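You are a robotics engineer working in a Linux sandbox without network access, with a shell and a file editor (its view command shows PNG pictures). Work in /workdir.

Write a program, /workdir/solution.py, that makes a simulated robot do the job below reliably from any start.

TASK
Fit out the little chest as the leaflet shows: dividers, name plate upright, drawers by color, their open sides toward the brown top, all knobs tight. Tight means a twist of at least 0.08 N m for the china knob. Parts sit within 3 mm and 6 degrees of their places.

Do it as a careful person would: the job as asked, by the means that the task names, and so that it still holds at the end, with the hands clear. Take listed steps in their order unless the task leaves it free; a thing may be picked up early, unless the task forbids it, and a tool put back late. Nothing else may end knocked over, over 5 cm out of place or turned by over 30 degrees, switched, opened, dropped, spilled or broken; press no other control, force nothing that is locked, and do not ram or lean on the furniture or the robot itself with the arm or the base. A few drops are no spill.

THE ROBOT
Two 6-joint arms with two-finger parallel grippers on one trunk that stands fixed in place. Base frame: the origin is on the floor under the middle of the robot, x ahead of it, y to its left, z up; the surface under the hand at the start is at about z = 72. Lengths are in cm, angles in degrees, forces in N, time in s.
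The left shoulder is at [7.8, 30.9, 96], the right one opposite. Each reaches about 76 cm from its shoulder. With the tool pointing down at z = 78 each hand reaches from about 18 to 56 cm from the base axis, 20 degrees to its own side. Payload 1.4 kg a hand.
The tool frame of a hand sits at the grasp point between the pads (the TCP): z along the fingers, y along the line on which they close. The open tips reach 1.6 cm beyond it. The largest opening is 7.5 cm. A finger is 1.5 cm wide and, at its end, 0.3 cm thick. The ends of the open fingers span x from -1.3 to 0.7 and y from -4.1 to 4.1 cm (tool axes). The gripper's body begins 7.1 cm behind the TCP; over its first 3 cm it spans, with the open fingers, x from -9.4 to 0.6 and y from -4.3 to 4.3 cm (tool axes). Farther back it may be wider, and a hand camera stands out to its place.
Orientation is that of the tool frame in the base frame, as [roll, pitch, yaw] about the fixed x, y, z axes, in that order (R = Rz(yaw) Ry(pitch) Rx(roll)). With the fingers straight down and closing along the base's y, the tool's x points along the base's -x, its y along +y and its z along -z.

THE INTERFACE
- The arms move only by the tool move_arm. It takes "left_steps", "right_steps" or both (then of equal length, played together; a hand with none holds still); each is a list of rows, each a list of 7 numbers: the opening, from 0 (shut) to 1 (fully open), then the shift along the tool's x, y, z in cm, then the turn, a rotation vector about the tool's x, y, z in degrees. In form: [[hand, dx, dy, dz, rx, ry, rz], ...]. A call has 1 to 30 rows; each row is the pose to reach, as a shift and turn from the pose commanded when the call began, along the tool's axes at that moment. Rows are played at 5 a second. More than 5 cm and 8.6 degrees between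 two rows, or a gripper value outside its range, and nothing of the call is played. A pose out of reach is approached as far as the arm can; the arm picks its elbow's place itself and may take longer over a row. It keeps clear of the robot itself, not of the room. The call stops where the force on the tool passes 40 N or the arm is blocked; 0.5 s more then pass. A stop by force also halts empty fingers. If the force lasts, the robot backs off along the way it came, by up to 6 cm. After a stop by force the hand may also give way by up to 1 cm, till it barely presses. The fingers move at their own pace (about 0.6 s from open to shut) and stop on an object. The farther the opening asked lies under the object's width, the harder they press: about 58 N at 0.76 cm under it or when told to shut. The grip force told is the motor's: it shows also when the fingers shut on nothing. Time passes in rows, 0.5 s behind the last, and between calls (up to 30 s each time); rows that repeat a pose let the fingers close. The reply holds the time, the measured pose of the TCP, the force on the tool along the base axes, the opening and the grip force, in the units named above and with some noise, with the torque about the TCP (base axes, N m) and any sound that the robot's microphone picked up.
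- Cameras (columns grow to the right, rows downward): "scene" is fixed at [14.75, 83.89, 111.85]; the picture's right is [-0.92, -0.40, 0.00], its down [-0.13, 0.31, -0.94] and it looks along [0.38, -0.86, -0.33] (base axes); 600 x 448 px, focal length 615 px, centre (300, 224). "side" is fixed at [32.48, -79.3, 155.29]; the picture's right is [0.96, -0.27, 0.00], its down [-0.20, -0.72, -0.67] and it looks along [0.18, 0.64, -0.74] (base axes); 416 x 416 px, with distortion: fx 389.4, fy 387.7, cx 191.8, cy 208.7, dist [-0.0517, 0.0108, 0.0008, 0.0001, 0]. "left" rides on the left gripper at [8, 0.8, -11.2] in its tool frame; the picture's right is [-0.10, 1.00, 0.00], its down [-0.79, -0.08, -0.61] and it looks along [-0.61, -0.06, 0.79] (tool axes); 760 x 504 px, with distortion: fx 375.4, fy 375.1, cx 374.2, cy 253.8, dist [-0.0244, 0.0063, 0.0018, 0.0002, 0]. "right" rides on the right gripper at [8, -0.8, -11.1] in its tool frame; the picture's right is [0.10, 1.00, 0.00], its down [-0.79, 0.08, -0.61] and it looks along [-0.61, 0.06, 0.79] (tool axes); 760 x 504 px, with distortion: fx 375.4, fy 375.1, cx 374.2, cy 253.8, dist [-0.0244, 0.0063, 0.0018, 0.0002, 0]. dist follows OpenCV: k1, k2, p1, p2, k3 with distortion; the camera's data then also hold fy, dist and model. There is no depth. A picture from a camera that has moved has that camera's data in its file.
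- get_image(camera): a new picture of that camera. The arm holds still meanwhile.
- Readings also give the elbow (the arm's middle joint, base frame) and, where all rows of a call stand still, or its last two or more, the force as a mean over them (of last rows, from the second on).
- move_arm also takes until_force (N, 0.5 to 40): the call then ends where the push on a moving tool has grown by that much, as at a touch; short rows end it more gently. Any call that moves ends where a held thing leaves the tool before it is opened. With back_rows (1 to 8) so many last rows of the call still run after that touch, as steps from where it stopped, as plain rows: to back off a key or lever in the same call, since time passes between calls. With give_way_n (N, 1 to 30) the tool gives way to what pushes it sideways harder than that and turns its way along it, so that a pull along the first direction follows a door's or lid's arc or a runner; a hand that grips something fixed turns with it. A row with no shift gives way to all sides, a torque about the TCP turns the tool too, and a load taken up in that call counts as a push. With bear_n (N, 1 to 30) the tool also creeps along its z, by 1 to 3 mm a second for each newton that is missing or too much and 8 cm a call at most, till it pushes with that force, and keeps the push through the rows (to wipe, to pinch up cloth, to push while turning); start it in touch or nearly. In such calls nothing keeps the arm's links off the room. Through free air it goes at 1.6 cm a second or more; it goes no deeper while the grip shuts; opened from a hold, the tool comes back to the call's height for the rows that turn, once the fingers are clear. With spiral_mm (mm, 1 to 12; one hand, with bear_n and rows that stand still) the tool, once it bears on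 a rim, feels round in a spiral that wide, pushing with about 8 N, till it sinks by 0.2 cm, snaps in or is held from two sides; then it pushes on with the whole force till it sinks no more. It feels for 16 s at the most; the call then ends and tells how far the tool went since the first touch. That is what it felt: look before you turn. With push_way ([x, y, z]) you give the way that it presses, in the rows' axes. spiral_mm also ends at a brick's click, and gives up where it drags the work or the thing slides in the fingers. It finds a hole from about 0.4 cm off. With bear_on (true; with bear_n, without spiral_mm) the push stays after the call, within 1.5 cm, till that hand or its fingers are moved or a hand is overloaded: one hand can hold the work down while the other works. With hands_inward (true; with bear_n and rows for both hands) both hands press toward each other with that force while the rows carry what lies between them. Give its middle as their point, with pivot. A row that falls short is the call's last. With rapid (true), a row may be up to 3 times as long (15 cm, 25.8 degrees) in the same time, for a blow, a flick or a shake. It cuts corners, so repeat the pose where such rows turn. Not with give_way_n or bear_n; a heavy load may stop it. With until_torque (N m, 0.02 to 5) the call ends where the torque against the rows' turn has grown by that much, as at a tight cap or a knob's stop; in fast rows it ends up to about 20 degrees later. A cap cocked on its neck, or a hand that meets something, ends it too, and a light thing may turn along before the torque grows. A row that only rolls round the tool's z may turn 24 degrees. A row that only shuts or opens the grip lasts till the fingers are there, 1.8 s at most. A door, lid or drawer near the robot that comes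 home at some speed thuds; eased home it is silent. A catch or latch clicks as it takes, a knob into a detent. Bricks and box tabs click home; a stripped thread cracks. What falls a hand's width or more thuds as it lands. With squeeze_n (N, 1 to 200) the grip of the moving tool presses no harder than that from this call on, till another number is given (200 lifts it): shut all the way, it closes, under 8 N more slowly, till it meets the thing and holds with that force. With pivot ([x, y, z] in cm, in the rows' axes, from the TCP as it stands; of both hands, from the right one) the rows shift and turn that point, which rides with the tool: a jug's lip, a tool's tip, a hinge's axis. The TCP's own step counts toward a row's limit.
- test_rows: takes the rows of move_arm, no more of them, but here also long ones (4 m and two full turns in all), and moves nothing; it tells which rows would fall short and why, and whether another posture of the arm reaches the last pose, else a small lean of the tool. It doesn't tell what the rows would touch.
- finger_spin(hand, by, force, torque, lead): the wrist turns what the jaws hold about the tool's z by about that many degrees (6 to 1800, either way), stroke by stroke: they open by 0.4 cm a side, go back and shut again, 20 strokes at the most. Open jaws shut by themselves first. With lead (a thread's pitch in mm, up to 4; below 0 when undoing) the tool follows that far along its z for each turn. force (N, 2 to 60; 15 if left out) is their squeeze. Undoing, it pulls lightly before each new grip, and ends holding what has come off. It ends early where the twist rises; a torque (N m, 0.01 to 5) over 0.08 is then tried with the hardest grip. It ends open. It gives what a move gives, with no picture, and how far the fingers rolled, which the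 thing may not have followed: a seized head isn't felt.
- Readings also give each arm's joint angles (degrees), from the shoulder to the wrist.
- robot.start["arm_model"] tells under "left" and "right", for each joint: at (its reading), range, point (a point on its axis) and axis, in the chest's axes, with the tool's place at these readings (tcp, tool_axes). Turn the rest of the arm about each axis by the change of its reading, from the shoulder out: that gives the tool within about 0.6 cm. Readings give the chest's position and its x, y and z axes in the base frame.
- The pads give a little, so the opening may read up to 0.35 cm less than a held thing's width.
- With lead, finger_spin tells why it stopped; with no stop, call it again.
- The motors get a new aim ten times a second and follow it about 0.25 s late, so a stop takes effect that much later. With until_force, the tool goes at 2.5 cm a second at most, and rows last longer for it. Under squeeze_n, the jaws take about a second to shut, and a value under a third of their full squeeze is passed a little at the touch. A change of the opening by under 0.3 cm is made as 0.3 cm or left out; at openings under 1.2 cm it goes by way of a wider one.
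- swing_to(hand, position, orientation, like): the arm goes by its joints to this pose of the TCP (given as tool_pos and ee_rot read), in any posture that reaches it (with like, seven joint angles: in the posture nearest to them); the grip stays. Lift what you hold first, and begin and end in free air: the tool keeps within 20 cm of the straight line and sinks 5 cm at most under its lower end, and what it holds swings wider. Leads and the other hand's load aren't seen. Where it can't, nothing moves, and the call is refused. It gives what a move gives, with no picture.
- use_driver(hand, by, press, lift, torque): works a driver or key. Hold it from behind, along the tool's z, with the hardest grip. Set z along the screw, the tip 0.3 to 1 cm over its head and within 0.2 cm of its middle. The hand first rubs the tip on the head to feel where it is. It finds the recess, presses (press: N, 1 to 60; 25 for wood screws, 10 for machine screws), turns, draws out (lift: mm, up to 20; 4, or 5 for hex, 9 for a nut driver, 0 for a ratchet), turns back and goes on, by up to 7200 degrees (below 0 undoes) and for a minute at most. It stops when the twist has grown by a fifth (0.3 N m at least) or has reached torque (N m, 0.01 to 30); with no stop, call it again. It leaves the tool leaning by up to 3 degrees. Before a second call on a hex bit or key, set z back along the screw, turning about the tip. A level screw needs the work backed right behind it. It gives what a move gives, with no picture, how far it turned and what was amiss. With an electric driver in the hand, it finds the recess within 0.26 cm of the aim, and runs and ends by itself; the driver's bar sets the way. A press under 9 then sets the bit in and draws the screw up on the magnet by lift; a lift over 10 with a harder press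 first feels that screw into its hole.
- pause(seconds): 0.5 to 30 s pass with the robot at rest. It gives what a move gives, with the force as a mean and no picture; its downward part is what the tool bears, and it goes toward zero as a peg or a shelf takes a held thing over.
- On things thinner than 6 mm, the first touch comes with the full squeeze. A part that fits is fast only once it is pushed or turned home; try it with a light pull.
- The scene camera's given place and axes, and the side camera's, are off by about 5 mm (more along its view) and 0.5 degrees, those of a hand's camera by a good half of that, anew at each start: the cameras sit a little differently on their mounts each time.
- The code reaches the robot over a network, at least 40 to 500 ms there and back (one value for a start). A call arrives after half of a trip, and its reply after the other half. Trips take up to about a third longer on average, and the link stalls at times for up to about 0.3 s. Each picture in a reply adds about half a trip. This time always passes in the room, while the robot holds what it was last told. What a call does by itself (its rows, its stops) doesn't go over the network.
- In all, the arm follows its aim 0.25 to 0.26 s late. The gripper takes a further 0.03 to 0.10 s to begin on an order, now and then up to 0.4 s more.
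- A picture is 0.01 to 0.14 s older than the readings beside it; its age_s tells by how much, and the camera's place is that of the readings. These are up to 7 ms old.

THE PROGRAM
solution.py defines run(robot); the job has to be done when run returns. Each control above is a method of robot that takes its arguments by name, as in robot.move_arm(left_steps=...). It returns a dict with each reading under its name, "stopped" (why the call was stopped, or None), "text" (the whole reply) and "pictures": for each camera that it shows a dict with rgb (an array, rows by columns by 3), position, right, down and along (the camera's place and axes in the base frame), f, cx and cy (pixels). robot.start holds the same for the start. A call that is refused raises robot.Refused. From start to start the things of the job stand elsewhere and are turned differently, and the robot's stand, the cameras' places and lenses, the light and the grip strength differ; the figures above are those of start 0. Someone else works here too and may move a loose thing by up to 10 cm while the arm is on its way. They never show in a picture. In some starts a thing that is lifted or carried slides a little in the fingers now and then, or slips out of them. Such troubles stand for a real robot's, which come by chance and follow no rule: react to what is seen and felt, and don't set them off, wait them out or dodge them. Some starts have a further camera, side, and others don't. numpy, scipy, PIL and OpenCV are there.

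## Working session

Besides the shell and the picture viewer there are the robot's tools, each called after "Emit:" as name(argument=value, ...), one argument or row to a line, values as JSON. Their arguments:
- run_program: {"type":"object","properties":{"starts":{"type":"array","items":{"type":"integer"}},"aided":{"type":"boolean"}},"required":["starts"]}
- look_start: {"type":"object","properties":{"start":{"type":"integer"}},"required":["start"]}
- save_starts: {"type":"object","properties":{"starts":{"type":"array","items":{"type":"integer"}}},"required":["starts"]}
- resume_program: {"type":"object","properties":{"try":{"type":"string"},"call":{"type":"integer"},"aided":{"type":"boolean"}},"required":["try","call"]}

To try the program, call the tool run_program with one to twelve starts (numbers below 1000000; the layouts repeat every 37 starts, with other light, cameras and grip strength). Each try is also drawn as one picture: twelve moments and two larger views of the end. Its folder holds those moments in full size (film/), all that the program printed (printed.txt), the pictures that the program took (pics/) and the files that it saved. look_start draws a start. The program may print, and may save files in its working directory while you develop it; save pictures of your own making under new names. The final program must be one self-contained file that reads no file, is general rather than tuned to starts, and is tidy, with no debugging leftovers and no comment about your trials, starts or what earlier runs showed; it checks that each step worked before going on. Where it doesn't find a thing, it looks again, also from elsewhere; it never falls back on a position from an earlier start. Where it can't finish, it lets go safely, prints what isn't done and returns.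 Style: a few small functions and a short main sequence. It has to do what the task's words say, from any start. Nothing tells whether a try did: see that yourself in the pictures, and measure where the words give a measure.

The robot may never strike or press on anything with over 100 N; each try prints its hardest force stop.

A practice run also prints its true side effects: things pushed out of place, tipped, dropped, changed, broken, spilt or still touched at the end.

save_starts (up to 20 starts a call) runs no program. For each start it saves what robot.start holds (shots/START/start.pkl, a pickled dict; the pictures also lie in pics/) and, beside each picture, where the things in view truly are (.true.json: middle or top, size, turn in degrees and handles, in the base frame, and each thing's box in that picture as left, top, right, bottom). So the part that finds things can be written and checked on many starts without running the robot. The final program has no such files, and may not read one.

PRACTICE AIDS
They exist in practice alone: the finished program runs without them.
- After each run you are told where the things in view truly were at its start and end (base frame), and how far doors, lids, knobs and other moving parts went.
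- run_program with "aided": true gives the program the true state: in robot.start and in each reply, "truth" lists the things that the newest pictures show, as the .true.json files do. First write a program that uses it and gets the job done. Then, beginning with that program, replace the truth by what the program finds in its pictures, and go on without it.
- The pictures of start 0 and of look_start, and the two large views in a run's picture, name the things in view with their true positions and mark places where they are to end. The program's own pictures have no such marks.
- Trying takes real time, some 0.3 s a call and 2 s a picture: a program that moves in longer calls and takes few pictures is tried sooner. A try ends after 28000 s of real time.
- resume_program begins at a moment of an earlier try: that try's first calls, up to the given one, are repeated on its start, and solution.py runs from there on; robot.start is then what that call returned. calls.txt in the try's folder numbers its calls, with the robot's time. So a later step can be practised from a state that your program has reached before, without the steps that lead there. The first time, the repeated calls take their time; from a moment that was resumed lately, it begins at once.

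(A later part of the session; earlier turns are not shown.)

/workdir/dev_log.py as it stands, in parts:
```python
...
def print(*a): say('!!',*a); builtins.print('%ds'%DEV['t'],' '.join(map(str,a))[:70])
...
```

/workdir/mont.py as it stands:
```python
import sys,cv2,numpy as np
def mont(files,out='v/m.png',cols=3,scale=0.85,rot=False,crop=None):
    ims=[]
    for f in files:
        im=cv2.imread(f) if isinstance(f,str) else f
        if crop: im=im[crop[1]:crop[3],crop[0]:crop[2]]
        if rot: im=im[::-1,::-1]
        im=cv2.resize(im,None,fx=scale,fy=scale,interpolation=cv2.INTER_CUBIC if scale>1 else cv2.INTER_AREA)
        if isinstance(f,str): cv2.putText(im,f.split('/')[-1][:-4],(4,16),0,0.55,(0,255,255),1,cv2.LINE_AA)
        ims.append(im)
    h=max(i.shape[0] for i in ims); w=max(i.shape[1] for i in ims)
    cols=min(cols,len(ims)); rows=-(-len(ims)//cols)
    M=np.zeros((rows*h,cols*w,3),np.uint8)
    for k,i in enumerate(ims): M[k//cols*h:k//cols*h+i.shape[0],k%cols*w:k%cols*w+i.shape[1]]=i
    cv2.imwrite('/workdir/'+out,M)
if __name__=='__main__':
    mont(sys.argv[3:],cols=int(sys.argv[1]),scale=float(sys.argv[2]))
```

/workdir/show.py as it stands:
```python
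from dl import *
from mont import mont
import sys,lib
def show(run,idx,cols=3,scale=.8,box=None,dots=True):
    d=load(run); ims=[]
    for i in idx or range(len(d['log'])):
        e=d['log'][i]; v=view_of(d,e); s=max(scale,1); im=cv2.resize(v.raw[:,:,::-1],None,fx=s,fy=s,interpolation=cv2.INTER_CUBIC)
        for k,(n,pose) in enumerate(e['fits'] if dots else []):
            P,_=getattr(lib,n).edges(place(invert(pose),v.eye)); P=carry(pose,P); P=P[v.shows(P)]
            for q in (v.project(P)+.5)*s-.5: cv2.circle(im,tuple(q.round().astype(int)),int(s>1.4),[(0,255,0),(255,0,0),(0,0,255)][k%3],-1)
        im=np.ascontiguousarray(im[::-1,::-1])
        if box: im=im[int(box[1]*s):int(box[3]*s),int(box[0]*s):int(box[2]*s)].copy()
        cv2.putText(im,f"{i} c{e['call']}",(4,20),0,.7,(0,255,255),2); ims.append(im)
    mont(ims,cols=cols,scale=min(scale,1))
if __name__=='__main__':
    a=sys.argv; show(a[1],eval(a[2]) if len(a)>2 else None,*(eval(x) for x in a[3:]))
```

```bash
cd /workdir && cat dl.py; for s in 0 1 12 14 20 33 5 6; do echo == $s; awk '/CP .* knob/{f=1} f' runs/032_start$s/log.txt | awk '/SEAT/{printf "\n%s %s %s %s %s | ", $3,$7,$11,$12,$13} /HEIGHT/{printf "%s ", $6}'; echo; done
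```

```text
from lib import *
import pickle
np.set_printoptions(precision=2,suppress=True,linewidth=200)
def load(run):
    d=pickle.load(open(f'/workdir/runs/{run}/data.pkl','rb'))
    return d
def view_of(d,e,errors=None,mask=True):
    er,mount,rm=d['arms'][e['h']]
    if errors is not None: er=errors
    pic=dict(e['pic']); pic['rgb']=cv2.imdecode(pic['rgb'],1)
    tool=true_pose(e['joints'],1 if e['h']=='left' else -1,er)
    v=View(pic,tool@mount); v.tool=tool; v.raw=cv2.undistort(pic['rgb'],np.array([[v.focal[0],0,v.centre[0]],[0,v.focal[1],v.centre[1]],[0,0,1]]),np.array(pic['dist'],float))
    if mask: v.mask_gripper(tool,e['gap'])
    return v
def crop(v,pt,r=60,s=5,shapes=(),gamma=1):
    c=v.project(np.array(pt,float)).round().astype(int)
    src=getattr(v,'raw',None)
    if src is None: src=v.rgb.clip(0,255).astype(np.uint8)
    im=cv2.copyMakeBorder(src[:,:,::-1],300,300,300,300,0)
    c=np.clip(c,[-200,-200],[960,700])
    im=im[c[1]+300-r:c[1]+300+r,c[0]+300-r:c[0]+300+r]
    im=cv2.resize(im,None,fx=s,fy=s,interpolation=cv2.INTER_CUBIC)
    if gamma!=1: im=(255*(im/255.)**gamma).astype(np.uint8)
    for k,(sh,pose) in enumerate(shapes):
        P,_=sh.edges(carry(invert(pose),v.eye[None])[0])
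        for p in (v.project(carry(pose,P))-c+r+.5)*s-.5: cv2.circle(im,tuple((p*4).round().astype(int)),4,[(0,255,0),(255,0,0),(0,0,255)][k%3],-1,cv2.LINE_AA,2)
    return np.ascontiguousarray(im[::-1,::-1])
STARTS=[37,38,41,43,49,51,57,63,65,66,69,72]
def dataset(s,run='029'):
    d=load(f'{run}_start{s}')
    V=[view_of(d,e) for e in d['log'] if e['masked']]
    H=[e['h'] for e in d['log'] if e['masked']]
    for h in ('left','right'):
        own=[v for v,k in zip(V,H) if k==h]; w=table_color(own)
        for v in own: v.white=w
    return d,V
== 0

right roll38 [ 36.5 -10.6] | 2.02 
right roll83 [42.2 -9. ] | 0.15 1.88 
right roll5 [47.9 -7.7] l0 | 0.14 2.07 
right roll-8 [ 37.5 -15.3] | 0.17 0.15 0.94 1.96 
right roll-8 [ 43.3 -14. | 0.13 0.13 1.76 
right roll-101 [ 49. -12.7] | 2.16 
== 1

left roll-44 [40.2 17.2] l0 | 0.19 0.2 2.08 
left roll42 [40.3 11.5] l0 | 2.02 
left roll77 [40.3 5.6] l0 | 0.17 1.95 
left roll-40 [35.1 17.3] l0 | 0.05 0.47 0.42 0.47 
left roll-49 [35.2 11.4] l0 | 0.04 0.02 0.0 0.02 
right roll1 [35.1 5.4] l0 | 0.16 2.14 
left roll-60 [35. 17.1] l0 | 0.48 0.46 0.5 0.53 
left roll-49 [35.1 11.2] l0 | 0.05 0.03 0.01 0.02 
left roll-48 [35.1 17.2] l0 | 2.0 
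right roll-87 [35.2 11.4] l0 | -0.0 -0.01 2.19 
== 12

right roll80 [28.9 7. ] | 0.1 1.94 
left roll-46 [40.8 11.6] l0 | 0.05 1.93 
left roll86 [33.1 11.2] l0 | 0.06 0.06 0.03 0.04 
left roll8 [37.4 15.2] l0 | 2.03 
right roll25 [32.5 3.4] l0 | 1.99 
left roll41 [36.7 7.3] l0 | 0.02 0.02 2.11 
left roll42 [33.1 11.1] l0 | 0.1 0.06 -0.01 -0.01 
left roll-15 [33.2 11.1] l0 | 1.78 
== 14

left roll52 [37.8 9.9] l0 | 0.11 1.92 
left roll46 [43.8 10. ] | 0.18 2.21 
right roll24 [32. 5.] l0 | 0.23 0.23 0.25 0.24 
right roll20 [37.8 5. ] | 0.16 0.19 0.18 0.17 
left roll-59 [43.6 5.1] l0 | 0.15 0.15 0.15 0.15 
left roll-16 [32. 9.9] l0 | 0.12 0.14 0.49 0.12 
left roll-17 [32. 4.8] l0 | 0.12 0.45 0.39 0.22 
left roll-17 [37.9 4.8] l0 | 0.23 0.26 0.25 0.25 
== 20

left roll-16 [44.2 10.1] l0 | 0.17 2.09 
left roll-17 [45. 4.5] l0 | 0.16 0.1 0.15 2.28 
right roll9 [45.6 -1.4] l0 | 0.11 0.1 0.11 0.11 
left roll-20 [39.1 9.7] l0 | 0.12 0.12 0.19 0.18 
left roll-5 [40. 3.9] l0 | 0.03 0.36 0.06 2.21 
right roll90 [40.6 -1.9] l0 | 2.19 
right roll5 [45.2 -1.6] l0 | 0.13 0.16 1.82 
left roll-20 [39. 9.7] l0 | 0.11 0.15 0.25 0.21 
left roll-5 [39.3 9.7] l0 | 0.22 0.26 2.0 
== 33

right roll26 [41.1 0.5] l0 | 2.12 
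right roll27 [35.8 2.7] l0 | 2.03 
right roll21 [30.1 4.8] l0 | 1.95 
right roll12 [43. 5.6] l0 | 0.1 0.12 1.71 
right roll-53 [37.3 7.6] l0 | 0.2 0.18 1.67 
right roll83 [31.9 9.6] l0 | 1.52 
== 5

left roll30 [32.6 3.7] l0 | 1.79 
right roll-42 [38.5 4.7] l0 | 0.11 1.4 
left roll-1 [43.8 5.3] l0 | 0.13 2.08 
right roll-87 [33.3 -1.1] l0 | 0.17 0.17 2.15 
right roll-48 [39. -0.4] l0 | 1.73 
right roll-22 [44.8 0.2] l0 | 2.26 
== 6

right roll-15 [43.4 -1.2] l0 | 1.85 
right roll-49 [43.8 4.8] l0 | 0.04 0.05 1.85 
left roll69 [44.5 10.8] l0 | 0.3 1.9 
right roll-40 [48.4 -1.7] l0 | 2.02 
left roll-48 [49. 4.2] l0 | 0.15 0.1 2.29 
left roll68 [49.9 10.1] l0 | 0.2 0.19 2.11 
```

```bash
cd /workdir && grep -l spiral_mm runs/*/solution.py *.py | head; python show.py 032_start14 "[299,300,277,282,255,256]" 3 2 "(230,60,530,320)"; grep -B1 "#299\|#277\|#255" runs/032_start14/log.txt | cut -c1-170
```

```text
runs/013_start26/solution.py
runs/025_start26/solution.py
e3.py
e9.py
964/1915s     front q0.84 [0.   0.08 0.02]
964/1915s    #255 off [0.19 0.04 2.23 0.2  0.01 0.2 ] cq0.72 [ 0.1 -0.1 -0.1] q[0.57] [-0.2  0.   0.2  0.1  0.4 -0. ] T[37.8, 10.0, 79.4] y25 t1
--
1039/2062s     front q0.92 [0.01 0.03 0.03]
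1039/2062s    #277 off [ 0.08  0.11  2.2   0.23 -0.07  0.16] cq0.87 [ 0.  -0.2 -0.1] q[0.73] [-0.1  0.  -0.   0.2  0.5 -0. ] T[37.8, 4.9, 81.6] y-2 t1
--
1114/2212s     front q0.79 [ 0.09 -0.01  0.08]
1114/2212s    #299 off [ 0.26 -0.03  2.51  0.03  0.04  0.21] cq0.95 [-0.1 -0.1 -0.1] q[0.76] [-0.  -0.   0.1  0.2 -0.2  0. ] T[43.9, 4.9, 81.9] y-86 t0
```

View /workdir/v/m.png

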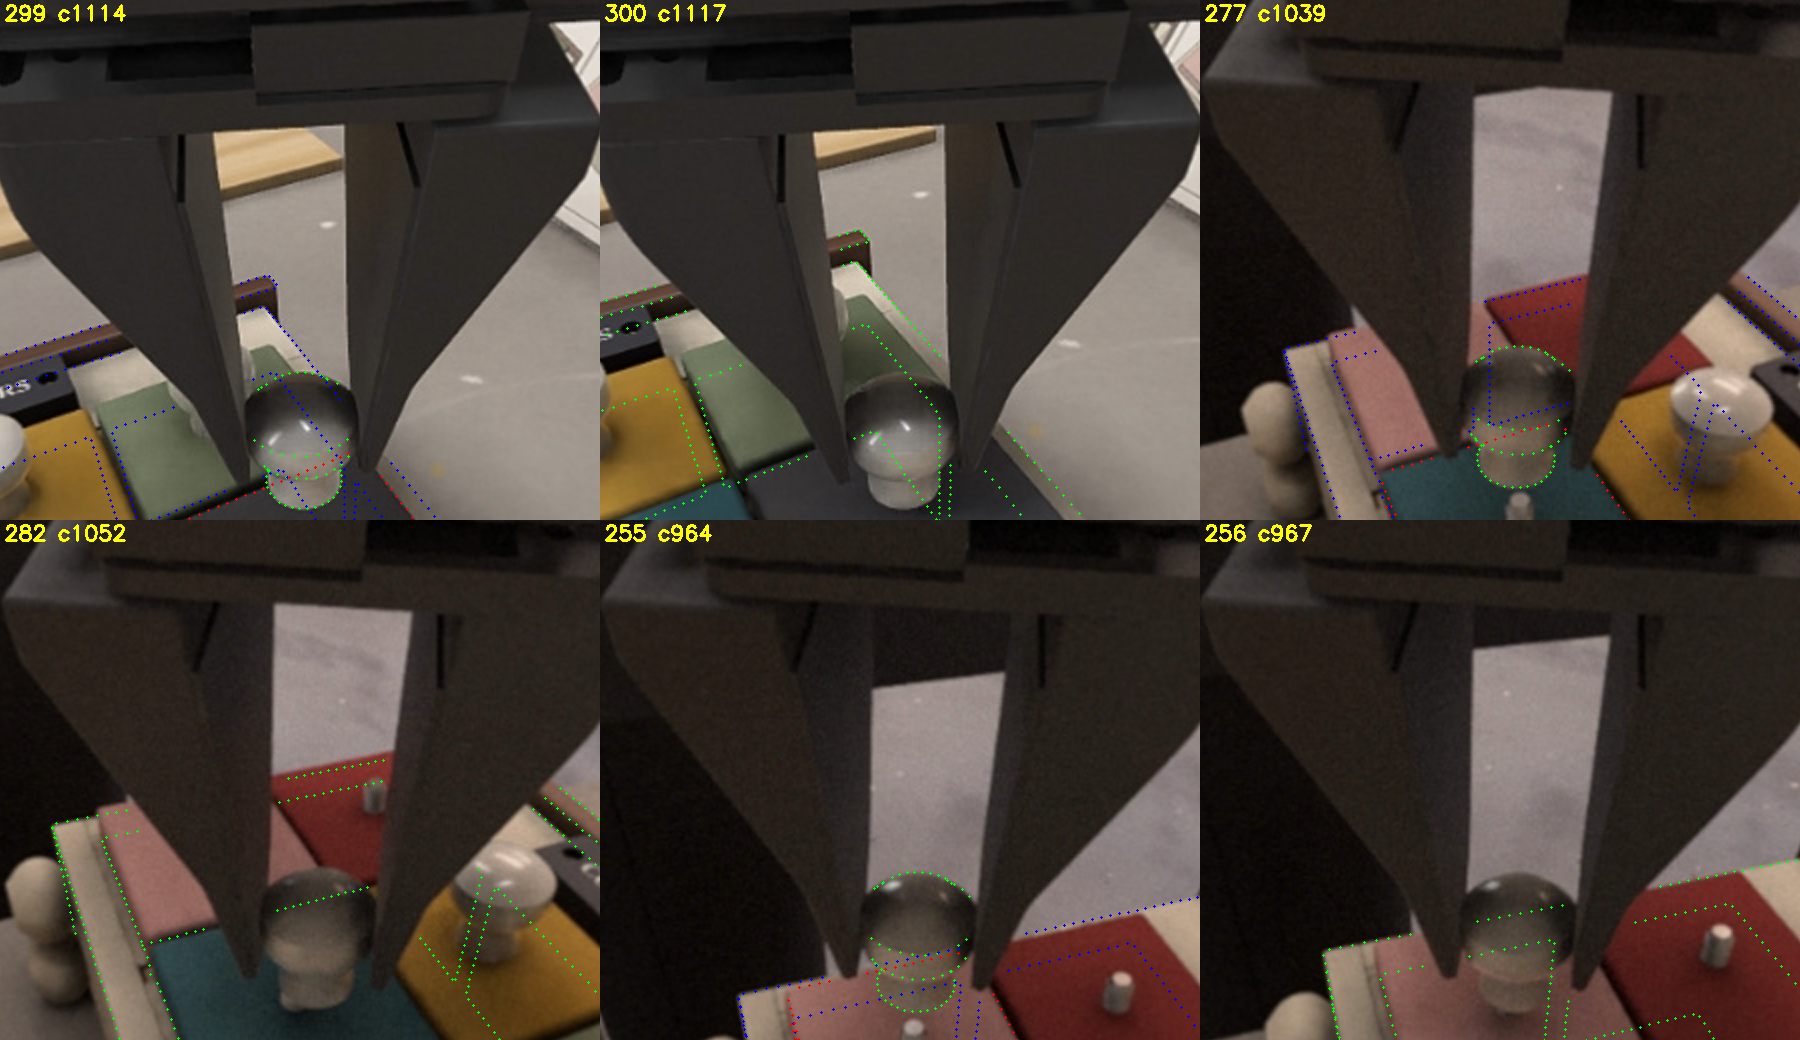

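```bash
cd /workdir && cat e9.py | cut -c1-220; cat runs/025_start26/printed.txt | cut -c1-260 | head -40; ls runs | head -60 | tr '\n' ' '
```

```text
FRONT=Shape([line for z in (4.29, 5.17) for side in (-1, 1) for line in ([(-2.6, 2.42 * side, z), (2.6, 2.42 * side, z)], [(2.82 * side, -2.2, z), (2.82 * side, 2.2, z)])],DRAWER.boxes,.2); FRONT.name='DRAWER'
def tr2():
    T=LOG[-1]['truth']; d=[t for t in T if 'teal' in t['name']][0]; k=min([t for t in T if 'knob' in t['name']],key=lambda t:norm(np.array(t['centre'][:2])-d['centre'][:2]))
    return (np.array(k['centre'])-d['centre']-[0,0,3.3]).round(2),k['tilt'],d['centre'][:2]
def run(robot):
    robot=Rec(robot); arms=restore(robot,STATE); a=arms[0]; a.opening=0; chest=STATE['chest']; T=STATE['truth']
    INSIDE[:]=STATE['inside']; resync(a)
    seat=shift(0,-CELL_Y/2,.95); g=pointing_down(0,0,2.55,30*DEG)@shift(.3); held=invert(g); stud=None
    def see(tag,refit=True):
        nonlocal chest,held,stud
        v=a.look(); mine=[(a.tool@held,KNOB.boxes)]; c=see_chest(a,chest,v,[(chest@p,b) for p,b in INSIDE]+mine); chest=c.pose
        d=best_fit(FRONT,[chest@seat],v,np.array([.15,.15,.05,.2*DEG,.2*DEG,2*DEG]),0,reaches=(4,3,2),covers=mine+[(chest@p,b) for p,b in INSIDE[3:5]]); note(v,'DRAWER',d.pose)
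        q=0
        if refit: h=inhand(a,KNOB,held,v); held=invert(a.tool)@h.pose; q=h.quality
        stud=shift(*place(d.pose,[0,0,5.2])); e=(a.tool@held)[:3,3]-stud[:3,3]
        print('%-4s q %.2f %.2f %.2f'%(tag,c.quality,d.quality,q),'dr',tw(invert(chest@seat)@d.pose)[:3],'e',e,'T',*tr2(),a.reply['right_force'],robot.n); return e
    at=lambda rel: stud@rel@invert(held)
    try:
        see('0')
        for mode in ('s.15','s.25','s.25','s.35','b','b'):
            a.line(at(shift(z=3.0))); see('a'); a.line(at(shift(z=2.6)),wobble=1); see('b')
            if mode[0]=='s':
                k=np.arange(44); r=float(mode[1:])*np.interp(k,[0,10,36,43],[0,.3,1,0])
                shake(a,at(shift(r*np.cos(k*.7),r*np.sin(k*.7),np.interp(k,[0,3,14,43],[2,1.3,0,-.3]))))
            else:
                k=np.arange(12); shake(a,at(shift(z=np.interp(k,[0,3,11],[2,1.3,.6]))))
                rep=robot.move_arm(right_steps=[[0,0,0,0,0,0,0]]*3,bear_n=5,spiral_mm=4); a.take_reply(rep); print([l for l in rep['text'].split('\n') if not l.startswith(('left','right','chest'))])
            see(mode,False)
            if mode=='b': resync(a)
        print('calls',robot.n)
    finally: dump(arms,chest=chest,truth=T,inside=INSIDE)
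0    q 0.95 0.90 0.83 dr [0.03 0.1  0.04] e [-0.11 -0.29  1.94] T [-0.1 -0.4  2. ] 1 [33.6, 4.0] [-0.7, -1.4, 0.3] 4
a    q 0.92 0.90 0.83 dr [-0.02  0.08  0.07] e [-0.44  0.22  2.19] T [-0.5  0.1  2.2] 1 [33.6, 4.0] [3.3, 4.5, 0.1] 6
b    q 0.89 0.80 0.79 dr [-0.03  0.08  0.06] e [ 0.   -0.16  2.64] T [ 0.  -0.2  2.6] 1 [33.6, 4.0] [-0.7, -0.8, 0.0] 8
s.15 q 0.89 0.66 0.00 dr [-0.01  0.04  0.05] e [-0.07 -0.08  1.01] T [-0.1 -0.2  1. ] 0 [33.6, 4.0] [-3.5, -4.8, 3.4] 12
a    q 0.91 0.74 0.81 dr [-0.03  0.08  0.06] e [-0.08 -0.15  2.49] T [-0.1 -0.2  2.5] 1 [33.6, 4.0] [-2.6, -2.7, -2.1] 14
b    q 0.93 0.82 0.82 dr [-0.04  0.1   0.07] e [-0.1   0.03  2.48] T [-0.1  0.   2.4] 1 [33.6, 4.0] [1.3, 1.3, -0.9] 16
s.25 q 0.89 0.60 0.00 dr [-0.01  0.03  0.06] e [0.04 0.07 0.77] T [ 0.  -0.1  0.7] 0 [33.6, 4.0] [-6.7, -6.1, 1.2] 20
a    q 0.91 0.48 0.87 dr [-0.05  0.01 -0.  ] e [ 0.01 -0.    1.92] T [0.1 0.1 0.7] 1 [33.5, 3.8] [-1.0, -1.1, -3.4] 22
b    q 0.91 0.44 0.94 dr [-0.03  0.06 -0.  ] e [ 0.15 -0.06  2.69] T [0.  0.  0.7] 0 [33.7, 3.9] [1.2, 2.4, -0.1] 24
s.25 q 0.90 0.87 0.00 dr [-0.02  0.03  0.09] e [0.07 0.04 0.71] T [0.  0.  0.7] 0 [33.6, 3.9] [-4.1, -3.7, 2.6] 28
a    q 0.92 0.50 0.92 dr [-0.04  0.05  0.  ] e [ 0.03 -0.03  2.39] T [0.1 0.1 0.7] 1 [33.5, 3.8] [-5.9, -6.8, -2.7] 30
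b    q 0.90 0.55 0.93 dr [-0.04  0.02 -0.  ] e [-0.02 -0.05  2.36] T [0.  0.  0.8] 0 [33.5, 3.8] [3.2, 2.3, -0.6] 32
s.35 q 0.88 0.91 0.00 dr [-0.02 -0.02  0.09] e [0.04 0.03 0.72] T [0.  0.  0.7] 0 [33.6, 3.9] [-2.7, -2.3, 1.8] 36
a    q 0.93 0.50 0.91 dr [-0.04  0.03  0.  ] e [ 0.03 -0.03  2.28] T [0.  0.1 0.7] 1 [33.6, 3.8] [-1.6, -2.3, -2.1] 38
b    q 0.93 0.49 0.94 dr [-0.04  0.08  0.  ] e [-0.03 -0.07  2.86] T [0.  0.1 0.7] 1 [33.5, 3.8] [-3.4, -3.2, -0.5] 40
['time: 645.8', 'the right tool went since the first touch: [-0.01, -0.06, 0.01]']
b    q 0.90 0.89 0.00 dr [-0.02  0.04  0.07] e [0.04 0.04 0.74] T [0.  0.  0.7] 0 [33.6, 3.9] [-0.8, -0.2, 7.3] 43
a    q 0.91 0.46 0.94 dr [-0.04  0.06  0.  ] e [0.09 0.02 2.74] T [0.  0.  0.7] 1 [33.6, 3.9] [5.3, 4.3, -0.6] 46
b    q 0.92 0.46 0.92 dr [-0.05  0.03 -0.  ] e [0.01 0.   2.03] T [0.1 0.1 0.7] 1 [33.5, 3.8] [-2.4, -2.0, -2.1] 48
['time: 676.4', 'the right tool went since the first touch: [-0.01, -0.12, 0.05]']
b    q 0.93 0.65 0.00 dr [ 0.01 -0.01  0.01] e [-0.05  0.01  0.83] T [ 0.  -0.1  0.7] 1 [33.5, 3.9] [-3.0, -4.2, 5.4] 51
calls 52
003_start4 004_start26 005_start11 005_start26 006_start10 006_start5 007_start23 007_start25 008_start12 008_start4 009_start1 009_start12 009_start14 009_start20 009_start26 009_start28 009_start29 009_start32 009_start34 009_start35 009_start4 009_start6 010_start26 010_start5 011_start26 012_start26 013_start26 014_start26 015_start26 016_start26 017_start26 018_start26 019_start26 020_start26 021_start26 022_start26 023_start26 024_start26 025_start26 026_start26 027_start26 028_start26 029_start37 029_start38 029_start41 029_start43 029_start49 029_start51 029_start57 029_start63 029_start65 029_start66 029_start69 029_start72 030_start5 031_start10 031_start11 031_start13 031_start2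 031_start26 
```

```bash
cd /workdir && cat > k6.py <<'E'
import re,numpy as np
np.set_printoptions(precision=2,suppress=True,linewidth=200)
for s in (0,1,12,14,20,33,5,6):
    L=open(f'runs/032_start{s}/log.txt').read().split('\n'); print('==',s)
    f=lambda t: np.array([float(x) for x in re.findall(r'-?\d+\.?\d*',t)])
    kn=False
    for i,l in enumerate(L):
        if 'CP' in l and 'knob' in l: kn=True
        if kn and 'SEAT' in l: print(l.split('plan')[1])
        if kn and 'HEIGHT' in l:
            h=float(l.split('drawer')[1].split()[0]); D=f(l.split(' T')[1])[:3]
            a=L[i-2]; b=L[i-3]
            off=f(a.split('off')[1].split(']')[0]); T=f(a.split(' T')[1]); hov=f(b.split('off')[1].split(']')[0])
            print('  ','OK ' if h>1 else '   ','hover',hov[:3],'end',off[:3],'true',T[:2]-D[:2],T[2],'inhand',b.split('] [')[-1].split(']')[0])
E
python k6.py | head -150
```

```text
== 0
 right w2.3 slant11 lean0 roll38 room17 -> SEAT [ 36.5 -10.6] l0
   OK  hover [-0.09  0.14  2.45] end [ 0.07 -0.11  0.65] true [0.1 0. ] 80.0 inhand  0.1  0.   0.1 -0.   0.4  0. 
 right w2.3 slant11 lean0 roll83 room29 -> SEAT [42.2 -9. ] l0
       hover [0.25 0.07 2.32] end [-0.17 -0.09  0.91] true [ 0.2 -0.2] 80.3 inhand -0.2  0.   0.   0.1 -1.1 -0. 
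   OK  hover [ 0.04 -0.09  2.59] end [ 0.07 -0.04  0.66] true [0.  0.1] 80.0 inhand -0.2  0.   0.   0.1 -1.7 -0. 
 right w2.3 slant11 lean0 roll5 room20 -> SEAT [47.9 -7.7] l0
       hover [ 0.1  -0.16  2.6 ] end [-0.08 -0.13  0.93] true [ 0.1 -0.1] 80.3 inhand  0.  -0.   0.2 -0.   0.1 -0. 
   OK  hover [0.09 0.14 2.27] end [ 0.11 -0.03  0.63] true [0.  0.1] 80.0 inhand  0.1  0.   0.2  0.1 -0.2 -0. 
 right w2.3 slant11 lean0 roll-8 room34 -> SEAT [ 37.5 -15.3] l0
       hover [ 0.2  -0.01  2.46] end [-0.13 -0.08  0.93] true [ 0.1 -0.2] 80.3 inhand -0.1 -0.  -0.1 -0.1 -0.9  0. 
       hover [-0.06  0.08  2.37] end [-0.12 -0.08  0.94] true [ 0.1 -0.1] 80.3 inhand -0.1 -0.  -0.1  0.  -0.1  0. 
       hover [-0.11  0.02  2.64] end [-0.15  0.03  0.95] true [ 0.  -0.2] 80.3 inhand -0.1 -0.  -0.  -0.  -0.3  0. 
   OK  hover [-0.14 -0.02  2.61] end [ 0.07 -0.08  0.66] true [0.  0.1] 80.0 inhand -0.1 -0.  -0.  -0.1 -0.2  0. 
 right w2.3 slant11 lean0 roll-8 room19 -> SEAT [ 43.3 -14. ] l0
       hover [0.09 0.17 2.3 ] end [-0.09 -0.25  0.92] true [0.3 0. ] 80.3 inhand  0.2  0.   0.2  0.1  0.6 -0. 
       hover [-0.06 -0.1   2.59] end [-0.11 -0.21  0.95] true [0.3 0. ] 80.3 inhand 0.3 0.  0.2 0.  0.4 0. 
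   OK  hover [ 0.12 -0.04  2.54] end [ 0.09 -0.01  0.68] true [-0.1  0. ] 80.0 inhand 0.3 0.  0.2 0.  0.3 0. 
 right w2.3 slant11 lean0 roll-101 room16 -> SEAT [ 49.  -12.7] l0
   OK  hover [ 0.06 -0.07  2.3 ] end [0.03 0.02 0.65] true [-1.2  5. ] 79.4 inhand -0.1  0.  -0.  -0.   0.9  0. 
== 1
 left w2.3 slant11 lean0 roll-44 room29 -> SEAT [40.2 17.2] l0
       hover [ 0.26 -0.1   2.54] end [-0.03  0.08  0.89] true [-0.1 -0.1] 80.3 inhand  0.1 -0.   0.1 -0.   0.2  0. 
       hover [-0.01  0.19  2.53] end [-0.    0.13  0.91] true [-0.1 -0.1] 80.3 inhand  0.1 -0.   0.1 -0.1  0.3  0. 
   OK  hover [0.1  0.05 2.58] end [0.05 0.   0.63] true [ 0.  -0.1] 80.0 inhand  0.1 -0.   0.1 -0.1  0.3  0. 
 left w2.3 slant11 lean0 roll42 room8 -> SEAT [40.3 11.5] l0
   OK  hover [ 0.07 -0.01  2.68] end [-0.03 -0.08  0.76] true [0. 0.] 80.0 inhand  0.2 -0.   0.5 -0.  -0.3  0. 
 left w2.3 slant11 lean0 roll77 room22 -> SEAT [40.3  5.6] l0
       hover [0.28 0.05 2.17] end [-0.09 -0.15  0.97] true [ 0.1 -0.2] 80.3 inhand -0.2  0.  -0.  -0.2  0.5  0. 
   OK  hover [-0.03  0.05  2.59] end [-0.03 -0.05  0.73] true [ 0.1 -0.1] 80.0 inhand -0.2  0.  -0.1 -0.3  0.4  0. 
 left w2.3 slant11 lean0 roll-40 room22 -> SEAT [35.1 17.3] l0
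       hover [0.15 0.03 2.43] end [-0.06 -0.08  0.86] true [ 4.9 -0.1] 79.4 inhand -0.1 -0.  -0.  -0.   1.1  0. 
       hover [ 0.22 -0.07  2.6 ] end [-0.22  0.08  0.92] true [ 5.  -0.1] 79.4 inhand -0.  -0.  -0.   0.1 -0.5  0. 
       hover [0.11 0.24 2.71] end [-0.15 -0.07  0.88] true [ 5.  -0.1] 79.4 inhand -0.  -0.  -0.1  0.2 -0.1 -0. 
       hover [-0.13 -0.1   2.62] end [-0.19  0.17  0.87] true [ 5.  -0.1] 79.4 inhand -0.  -0.  -0.   0.1 -0.2  0. 
 left w2.3 slant11 lean0 roll-49 room27 -> SEAT [35.2 11.4] l0
       hover [ 0.15 -0.08  2.64] end [-0.16  0.02  0.71] true [5.1 0. ] 79.4 inhand -0.  -0.   0.2  0.1  0.1 -0. 
       hover [-0.08  0.06  2.51] end [-0.09 -0.03  0.77] true [5. 0.] 79.4 inhand -0.  -0.   0.2  0.2 -0.1 -0. 
       hover [0.05 0.26 2.62] end [-0.03  0.11  0.76] true [5.  0.1] 79.4 inhand -0.  -0.   0.1  0.1 -0.1 -0. 
       hover [ 0.14 -0.17  2.58] end [-0.06  0.03  0.74] true [5.  0.1] 79.4 inhand -0.1 -0.   0.2  0.1  0.   0. 
 right w2.3 slant11 lean0 roll1 room46 -> SEAT [35.1  5.4] l0
       hover [0.36 0.17 2.35] end [-0.03 -0.34  0.85] true [5.1 0. ] 79.4 inhand -0.2  0.   0.1  0.   0.7  0. 
   OK  hover [ 0.1  -0.09  2.48] end [ 0.09 -0.02  0.59] true [5. 0.] 79.4 inhand -0.2  0.   0.1 -0.   0.7  0. 
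 left w2.3 slant11 lean0 roll-60 room22 -> SEAT [35.  17.1] l0
       hover [ 0.26 -0.05  2.5 ] end [-0.12  0.12  0.89] true [-0.1 -0.2] 80.3 inhand -0.1 -0.   0.1  0.  -0.1  0. 
       hover [0.06 0.16 2.55] end [-0.12  0.09  0.89] true [ 0.  -0.3] 80.3 inhand -0.1  0.   0.1 -0.  -0.   0. 
       hover [-0.08  0.14  2.59] end [-0.17  0.03  0.96] true [ 0.  -0.3] 80.3 inhand -0.1  0.   0.1  0.1 -0.5 -0. 
       hover [ 0.09 -0.01  2.58] end [-0.06  0.14  0.91] true [-0.3 -0.2] 80.3 inhand -0.1 -0.   0.1  0.  -0.4  0. 
 left w2.3 slant11 lean0 roll-49 room26 -> SEAT [35.1 11.2] l0
       hover [0.06 0.01 2.55] end [0.02 0.09 0.8 ] true [-0.1 -0.2] 80.3 inhand -0.5 -0.  -0.1  0.1 -0.3  0. 
       hover [0.09 0.09 2.69] end [-0.08  0.08  0.81] true [-0.1 -0.2] 80.3 inhand -0.5 -0.  -0.1  0.2 -0.3 -0. 
       hover [0.08 0.13 2.55] end [-0.17 -0.08  0.79] true [ 0.  -0.3] 80.3 inhand -0.5 -0.  -0.1  0.  -0.7  0. 
       hover [-0.18 -0.04  2.5 ] end [0.04 0.18 0.81] true [-0.1 -0.1] 80.3 inhand -0.5  0.  -0.1  0.1 -0.5 -0. 
 left w2.3 slant11 lean0 roll-48 room27 -> SEAT [35.1 17.2] l0
   OK  hover [ 0.2  -0.02  2.45] end [0.13 0.05 0.61] true [0.1 0. ] 80.0 inhand -0.1  0.  -0.  -0.  -0.1  0. 
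 right w2.3 slant11 lean0 roll-87 room30 -> SEAT [35.2 11.4] l0
       hover [0.03 0.1  2.22] end [ 0.08 -0.18  0.97] true [0.1 0.2] 80.3 inhand -0.1  0.   0.2  0.   0.4  0. 
       hover [-0.04  0.21  2.28] end [-0.03 -0.36  0.99] true [0.2 0.4] 80.3 inhand -0.1  0.   0.2 -0.1  0.4  0. 
   OK  hover [-0.   -0.22  3.24] end [ 0.1  -0.03  0.7 ] true [0. 0.] 80.0 inhand -0.1  0.   0.1 -0.1  0.5  0. 
== 12
 right w2.3 slant11 lean0 roll80 room29 -> SEAT [28.9  7. ] l0
       hover [ 0.13 -0.    2.45] end [-0.05 -0.17  0.9 ] true [0.2 0.1] 80.3 inhand  0.   0.   0.1  0.   0.5 -0. 
   OK  hover [0.03 0.14 2.68] end [ 0.06 -0.09  0.63] true [0. 0.] 80.0 inhand  0.   0.   0.1 -0.   0.4  0. 
 left w2.3 slant11 lean0 roll-46 room40 -> SEAT [40.8 11.6] l0
       hover [-0.06  0.18  2.42] end [-0.21 -0.05  0.84] true [-0.1 -0.4] 80.3 inhand -0.2 -0.   0.1  0.   0.5  0. 
   OK  hover [0.08 0.11 2.59] end [0.05 0.06 0.59] true [-0.1 -0.1] 80.0 inhand -0.2 -0.   0.1  0.   0.4  0. 
 left w2.3 slant11 lean0 roll86 room24 -> SEAT [33.1 11.2] l0
       hover [ 0.14 -0.03  2.41] end [-0.09  0.11  0.92] true [-0.2 -0.1] 80.3 inhand  0.1 -0.   0.   0.1 -1.3  0. 
       hover [-0.01  0.08  2.51] end [-0.13  0.06  0.99] true [-0.2 -0.1] 80.3 inhand -0.  -0.   0.1  0.1 -0.  -0. 
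       hover [0.03 0.08 2.58] end [-0.08  0.16  1.03] true [-0.3  0. ] 80.3 inhand  0.  -0.   0.   0.1 -1.1 -0. 
       hover [-0.15  0.07  2.63] end [-0.19  0.17  1.01] true [-0.3 -0.1] 80.3 inhand  0.  -0.   0.   0.2 -0.7 -0. 
 left w2.3 slant11 lean0 roll8 room10 -> SEAT [37.4 15.2] l0
   OK  hover [0.12 0.06 2.4 ] end [ 0.04 -0.03  0.62] true [0.1 0. ] 80.0 inhand -0.  -0.   0.3 -0.1 -0.6  0. 
 right w2.3 slant11 lean0 roll25 room39 -> SEAT [32.5  3.4] l0
   OK  hover [0.21 0.09 2.2 ] end [ 0.11 -0.03  0.59] true [0. 0.] 80.0 inhand  0.1 -0.   0.   0.2  0.1 -0. 
 left w2.3 slant11 lean0 roll41 room18 -> SEAT [36.7  7.3] l0
       hover [0.16 0.16 2.33] end [-0.05  0.07  0.73] true [4.2 4.1] 79.4 inhand -0.1 -0.   0.2 -0.1  0.1  0. 
       hover [-0.06  0.08  2.49] end [-0.09 -0.09  0.74] true [4.2 4.1] 79.4 inhand -0.1 -0.   0.2 -0.   0.3  0. 
   OK  hover [-0.08  0.13  2.48] end [0.07 0.03 0.6 ] true [4.1 4.1] 79.4 inhand -0.  -0.   0.2 -0.2  0.3  0. 
 left w2.3 slant11 lean0 roll42 room43 -> SEAT [33.1 11.1] l0
       hover [0.02 0.14 2.4 ] end [-0.12  0.03  0.88] true [-0.2 -0.2] 80.3 inhand  0.  -0.  -0.   0.  -0.4  0. 
       hover [0.05 0.08 2.5 ] end [-0.1   0.13  0.92] true [-0.2 -0.2] 80.3 inhand  0.   0.  -0.   0.2 -0.6  0. 
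       hover [0.03 0.03 2.68] end [-0.05  0.02  0.99] true [-0.1 -0.1] 80.3 inhand -0.  -0.  -0.   0.2 -0.4  0. 
       hover [-0.1   0.09  2.44] end [-0.05  0.06  0.98] true [-0.2 -0.1] 80.3 inhand -0.  -0.  -0.   0.2 -0.2 -0. 
 left w2.3 slant11 lean0 roll-15 room43 -> SEAT [33.2 11.1] l0
   OK  hover [0.02 0.21 2.48] end [-0.1  -0.1   0.76] true [ 0.1 -0.1] 80.0 inhand -0.1  0.  -0.1  0.2 -1.  -0. 
== 14
 left w2.3 slant11 lean0 roll52 room20 -> SEAT [37.8  9.9] l0
       hover [0.07 0.03 2.52] end [-0.11  0.08  0.96] true [-0.2 -0.2] 80.3 inhand -0.  -0.  -0.1 -0.1 -0.5  0. 
   OK  hover [0.02 0.06 2.54] end [0.03 0.05 0.69] true [0. 0.] 80.0 inhand -0.  -0.  -0.1  0.  -0.7  0. 
 left w2.3 slant11 lean0 roll46 room27 -> SEAT [43.8 10. ] l0
       hover [ 0.05 -0.12  2.53] end [-0.01 -0.09  0.85] true [-0.1 -0.2] 80.3 inhand -0.3  0.  -0.  -0.1  0.1  0. 
   OK  hover [0.14 0.2  2.38] end [ 0.15 -0.02  0.5 ] true [-0.1 -0.1] 80.0 inhand -0.3 -0.   0.  -0.1  0.1  0. 
 right w2.3 slant11 lean0 roll24 room39 -> SEAT [32.  5.] l0
       hover [0.19 0.04 2.23] end [-0.04 -0.16  0.9 ] true [5.8 5. ] 79.4 inhand -0.2  0.   0.2  0.1  0.4 -0. 
       hover [0.02 0.09 2.47] end [-0.05 -0.15  0.86] true [5.8 5. ] 79.4 inhand -0.1  0.   0.1 -0.2  0.8  0. 
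       hover [-0.12  0.08  2.62] end [-0.16 -0.21  0.92] true [5.8 4.9] 79.4 inhand -0.1  0.   0.1 -0.3  0.7  0. 
       hover [-0.02 -0.19  2.73] end [-0.19 -0.12  0.84] true [5.8 4.9] 79.4 inhand -0.2  0.   0.2 -0.1  0.5  0. 
 right w2.3 slant11 lean0 roll20 room34 -> SEAT [37.8  5. ] l0
       hover [0.08 0.11 2.2 ] end [-0.05 -0.06  0.93] true [0.1 0. ] 80.3 inhand -0.1  0.  -0.   0.2  0.5 -0. 
       hover [0.19 0.05 2.19] end [-0.09 -0.45  0.93] true [0.4 0.3] 80.3 inhand -0.1  0.  -0.1 -0.1  0.6  0. 
       hover [ 0.07 -0.15  2.79] end [-0.05 -0.33  0.96] true [0.3 0.2] 80.3 inhand -0.1  0.  -0.  -0.   0.5  0. 
       hover [ 0.03 -0.11  2.77] end [-0.17 -0.2   0.92] true [0.3 0. ] 80.3 inhand -0.1  0.  -0.   0.   0.6  0. 
 left w2.3 slant11 lean0 roll-59 room14 -> SEAT [43.6  5.1] l0
       hover [ 0.26 -0.03  2.51] end [ 0.01 -0.1   0.72] true [-0.1 -0.3] 80.3 inhand -0.  -0.   0.1  0.2 -0.2  0. 
       hover [ 0.  -0.   2.5] end [-0.05 -0.13  0.69] true [-0.1 -0.3] 80.3 inhand -0.  -0.   0.1  0.1 -0.5  0. 
       hover [0.07 0.   2.64] end [ 0.03 -0.16  0.72] true [ 0.  -0.2] 80.3 inhand  0.  -0.   0.1  0.2 -0.5 -0. 
       hover [-0.18  0.    2.58] end [0.05 0.07 0.73] true [-0.2 -0.1] 80.3 inhand -0.  -0.   0.1  0.  -0.4  0. 
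 left w2.3 slant11 lean0 roll-16 room35 -> SEAT [32.   9.9] l0
       hover [0.09 0.05 2.18] end [-0.03 -0.02  0.81] true [-0.2 -0.1] 80.3 inhand -0.3 -0.   0.1  0.2 -0.6 -0. 
       hover [ 0.11 -0.02  2.61] end [0.04 0.03 0.78] true [-0.2 -0.1] 80.3 inhand -0.3 -0.   0.1  0.  -0.2  0. 
       hover [ 0.05 -0.11  2.65] end [-0.12 -0.03  0.81] true [-0.2 -0.2] 80.3 inhand -0.3 -0.   0.  -0.  -0.1  0. 
       hover [0.09 0.04 2.59] end [-0.09 -0.16  0.92] true [-0.1 -0.2] 80.3 inhand -0.2  0.  -0.1 -0.1 -0.5  0. 
 left w2.3 slant11 lean0 roll-17 room35 -> SEAT [32.   4.8] l0
       hover [-0.1   0.15  2.43] end [-0.07  0.01  0.77] true [-0.2 -0.1] 80.3 inhand -0.  -0.  -0.1 -0.1  0.2  0. 
       hover [0.01 0.04 2.55] end [-0.03 -0.05  0.76] true [-0.2 -0.1] 80.3 inhand -0.1 -0.  -0.   0.   0.1 -0. 
       hover [-0.17  0.03  2.76] end [ 0.01 -0.13  0.9 ] true [-0.1 -0.1] 80.3 inhand -0.1 -0.  -0.  -0.1  0.   0. 
       hover [ 0.03 -0.03  2.7 ] end [-0.21 -0.1   0.93] true [-0.2 -0.3] 80.3 inhand -0.  -0.  -0.1  0.2 -0.4 -0. 
 left w2.3 slant11 lean0 roll-17 room36 -> SEAT [37.9  4.8] l0
       hover [-0.1   0.14  2.25] end [-0.05 -0.07  0.79] true [-0.1 -0.2] 80.3 inhand -0.2 -0.  -0.  -0.1  0.   0. 
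       hover [0.08 0.23 2.53] end [-0.15 -0.14  0.82] true [ 0.  -0.3] 80.3 inhand -0.2 -0.  -0.1 -0.1 -0.   0. 
       hover [-0.11  0.08  2.66] end [-0.13 -0.05  0.81] true [-0.1 -0.2] 80.3 inhand -0.2 -0.  -0.1 -0.   0.1  0. 
       hover [-0.13 -0.17  2.71] end [-0.09 -0.13  0.84] true [ 0.  -0.2] 80.3 inhand -0.2 -0.  -0.1 -0.   0.1  0. 
== 20
 left w2.3 slant11 lean0 roll-16 room18 -> SEAT [44.2 10.1] l0
       hover [-0.16  0.13  2.45] end [-0.18 -0.13  0.9 ] true [ 0.  -0.4] 80.3 inhand -0.1 -0.   0.1 -0.3  0.6  0. 
   OK  hover [0.05 0.07 2.24] end [ 0.12 -0.05  0.62] true [0.1 0. ] 80.0 inhand -0.1 -0.  -0.  -0.2  0.3  0. 
 left w2.3 slant11 lean0 roll-17 room19 -> SEAT [45.   4.5] l0
       hover [-0.08  0.23  2.24] end [-0.15 -0.27  0.91] true [ 0.1 -0.4] 80.3 inhand  0.1  0.   0.1  0.1  0.3 -0. 
       hover [0.14 0.08 2.6 ] end [-0.09 -0.21  0.86] true [ 0.1 -0.3] 80.3 inhand  0.1 -0.   0.1 -0.1  0.2  0. 
       hover [-0.02 -0.04  2.32] end [-0.1  -0.31  0.92] true [ 0.2 -0.3] 80.3 inhand 0.1 0.  0.1 0.  0.2 0. 
   OK  hover [-0.05  0.11  2.53] end [ 0.11 -0.1   0.6 ] true [ 0.1 -0.1] 80.0 inhand  0.1 -0.   0.1 -0.   0.2  0. 
 right w2.3 slant11 lean0 roll9 room25 -> SEAT [45.6 -1.4] l0
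       hover [0.04 0.13 2.25] end [ 0.07 -0.19  0.77] true [0.2 0. ] 80.3 inhand -0.1 -0.   0.2  0.1  0.5 -0. 
       hover [-0.01  0.21  2.59] end [-0.09 -0.24  0.78] true [0.3 0. ] 80.3 inhand -0.1 -0.   0.1 -0.1  0.4  0. 
       hover [-0.1   0.02  2.59] end [ 0.1  -0.26  0.76] true [0.1 0.1] 80.3 inhand -0.1 -0.   0.1 -0.1  0.5  0. 
       hover [-0.01  0.03  2.82] end [-0.04 -0.17  0.78] true [0.2 0. ] 80.3 inhand -0.1 -0.   0.1  0.   0.6 -0. 
 left w2.3 slant11 lean0 roll-20 room16 -> SEAT [39.1  9.7] l0
       hover [-0.17  0.27  2.53] end [-0.12 -0.23  0.91] true [ 0.1 -0.3] 80.3 inhand -0.2  0.   0.1  0.1 -0.6 -0. 
       hover [-0.09 -0.04  2.35] end [-0.14 -0.21  0.91] true [ 0.1 -0.3] 80.3 inhand -0.2 -0.   0.1 -0.2 -0.1  0. 
       hover [0.16 0.11 2.44] end [-0.13 -0.22  0.88] true [ 0.1 -0.3] 80.3 inhand -0.2 -0.   0.1 -0.1 -0.1  0. 
       hover [-0.05 -0.09  2.71] end [-0.35 -0.28  0.92] true [ 0.1 -0.5] 80.3 inhand -0.2 -0.   0.  -0.  -0.5  0. 
 left w2.3 slant11 lean0 roll-5 room29 -> SEAT [40.   3.9] l0
       hover [-0.17  0.06  2.49] end [-0.1  -0.07  0.89] true [-0.1 -0.2] 80.3 inhand -0.   0.  -0.   0.2 -0.1 -0. 
       hover [ 0.06 -0.07  2.78] end [-0.08 -0.1   0.86] true [ 0.  -0.2] 80.3 inhand -0.   0.  -0.  -0.1  0.2  0. 
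       hover [0.15 0.32 2.14] end [-0.08 -0.12  0.83] true [ 0.  -0.2] 80.3 inhand -0.   0.   0.   0.2 -0.1 -0. 
   OK  hover [ 0.14 -0.14  2.47] end [ 0.13 -0.03  0.54] true [0. 0.] 80.0 inhand -0.1 -0.   0.   0.   0.3 -0. 
 right w2.3 slant11 lean0 roll90 room27 -> SEAT [40.6 -1.9] l0
   OK  hover [ 0.14 -0.05  2.41] end [0.05 0.02 0.65] true [-0.6  5.8] 79.4 inhand  0.1  0.   0.2  0.1 -0.6  0. 
 right w2.3 slant11 lean0 roll5 room6 -> SEAT [45.2 -1.6] l0
```

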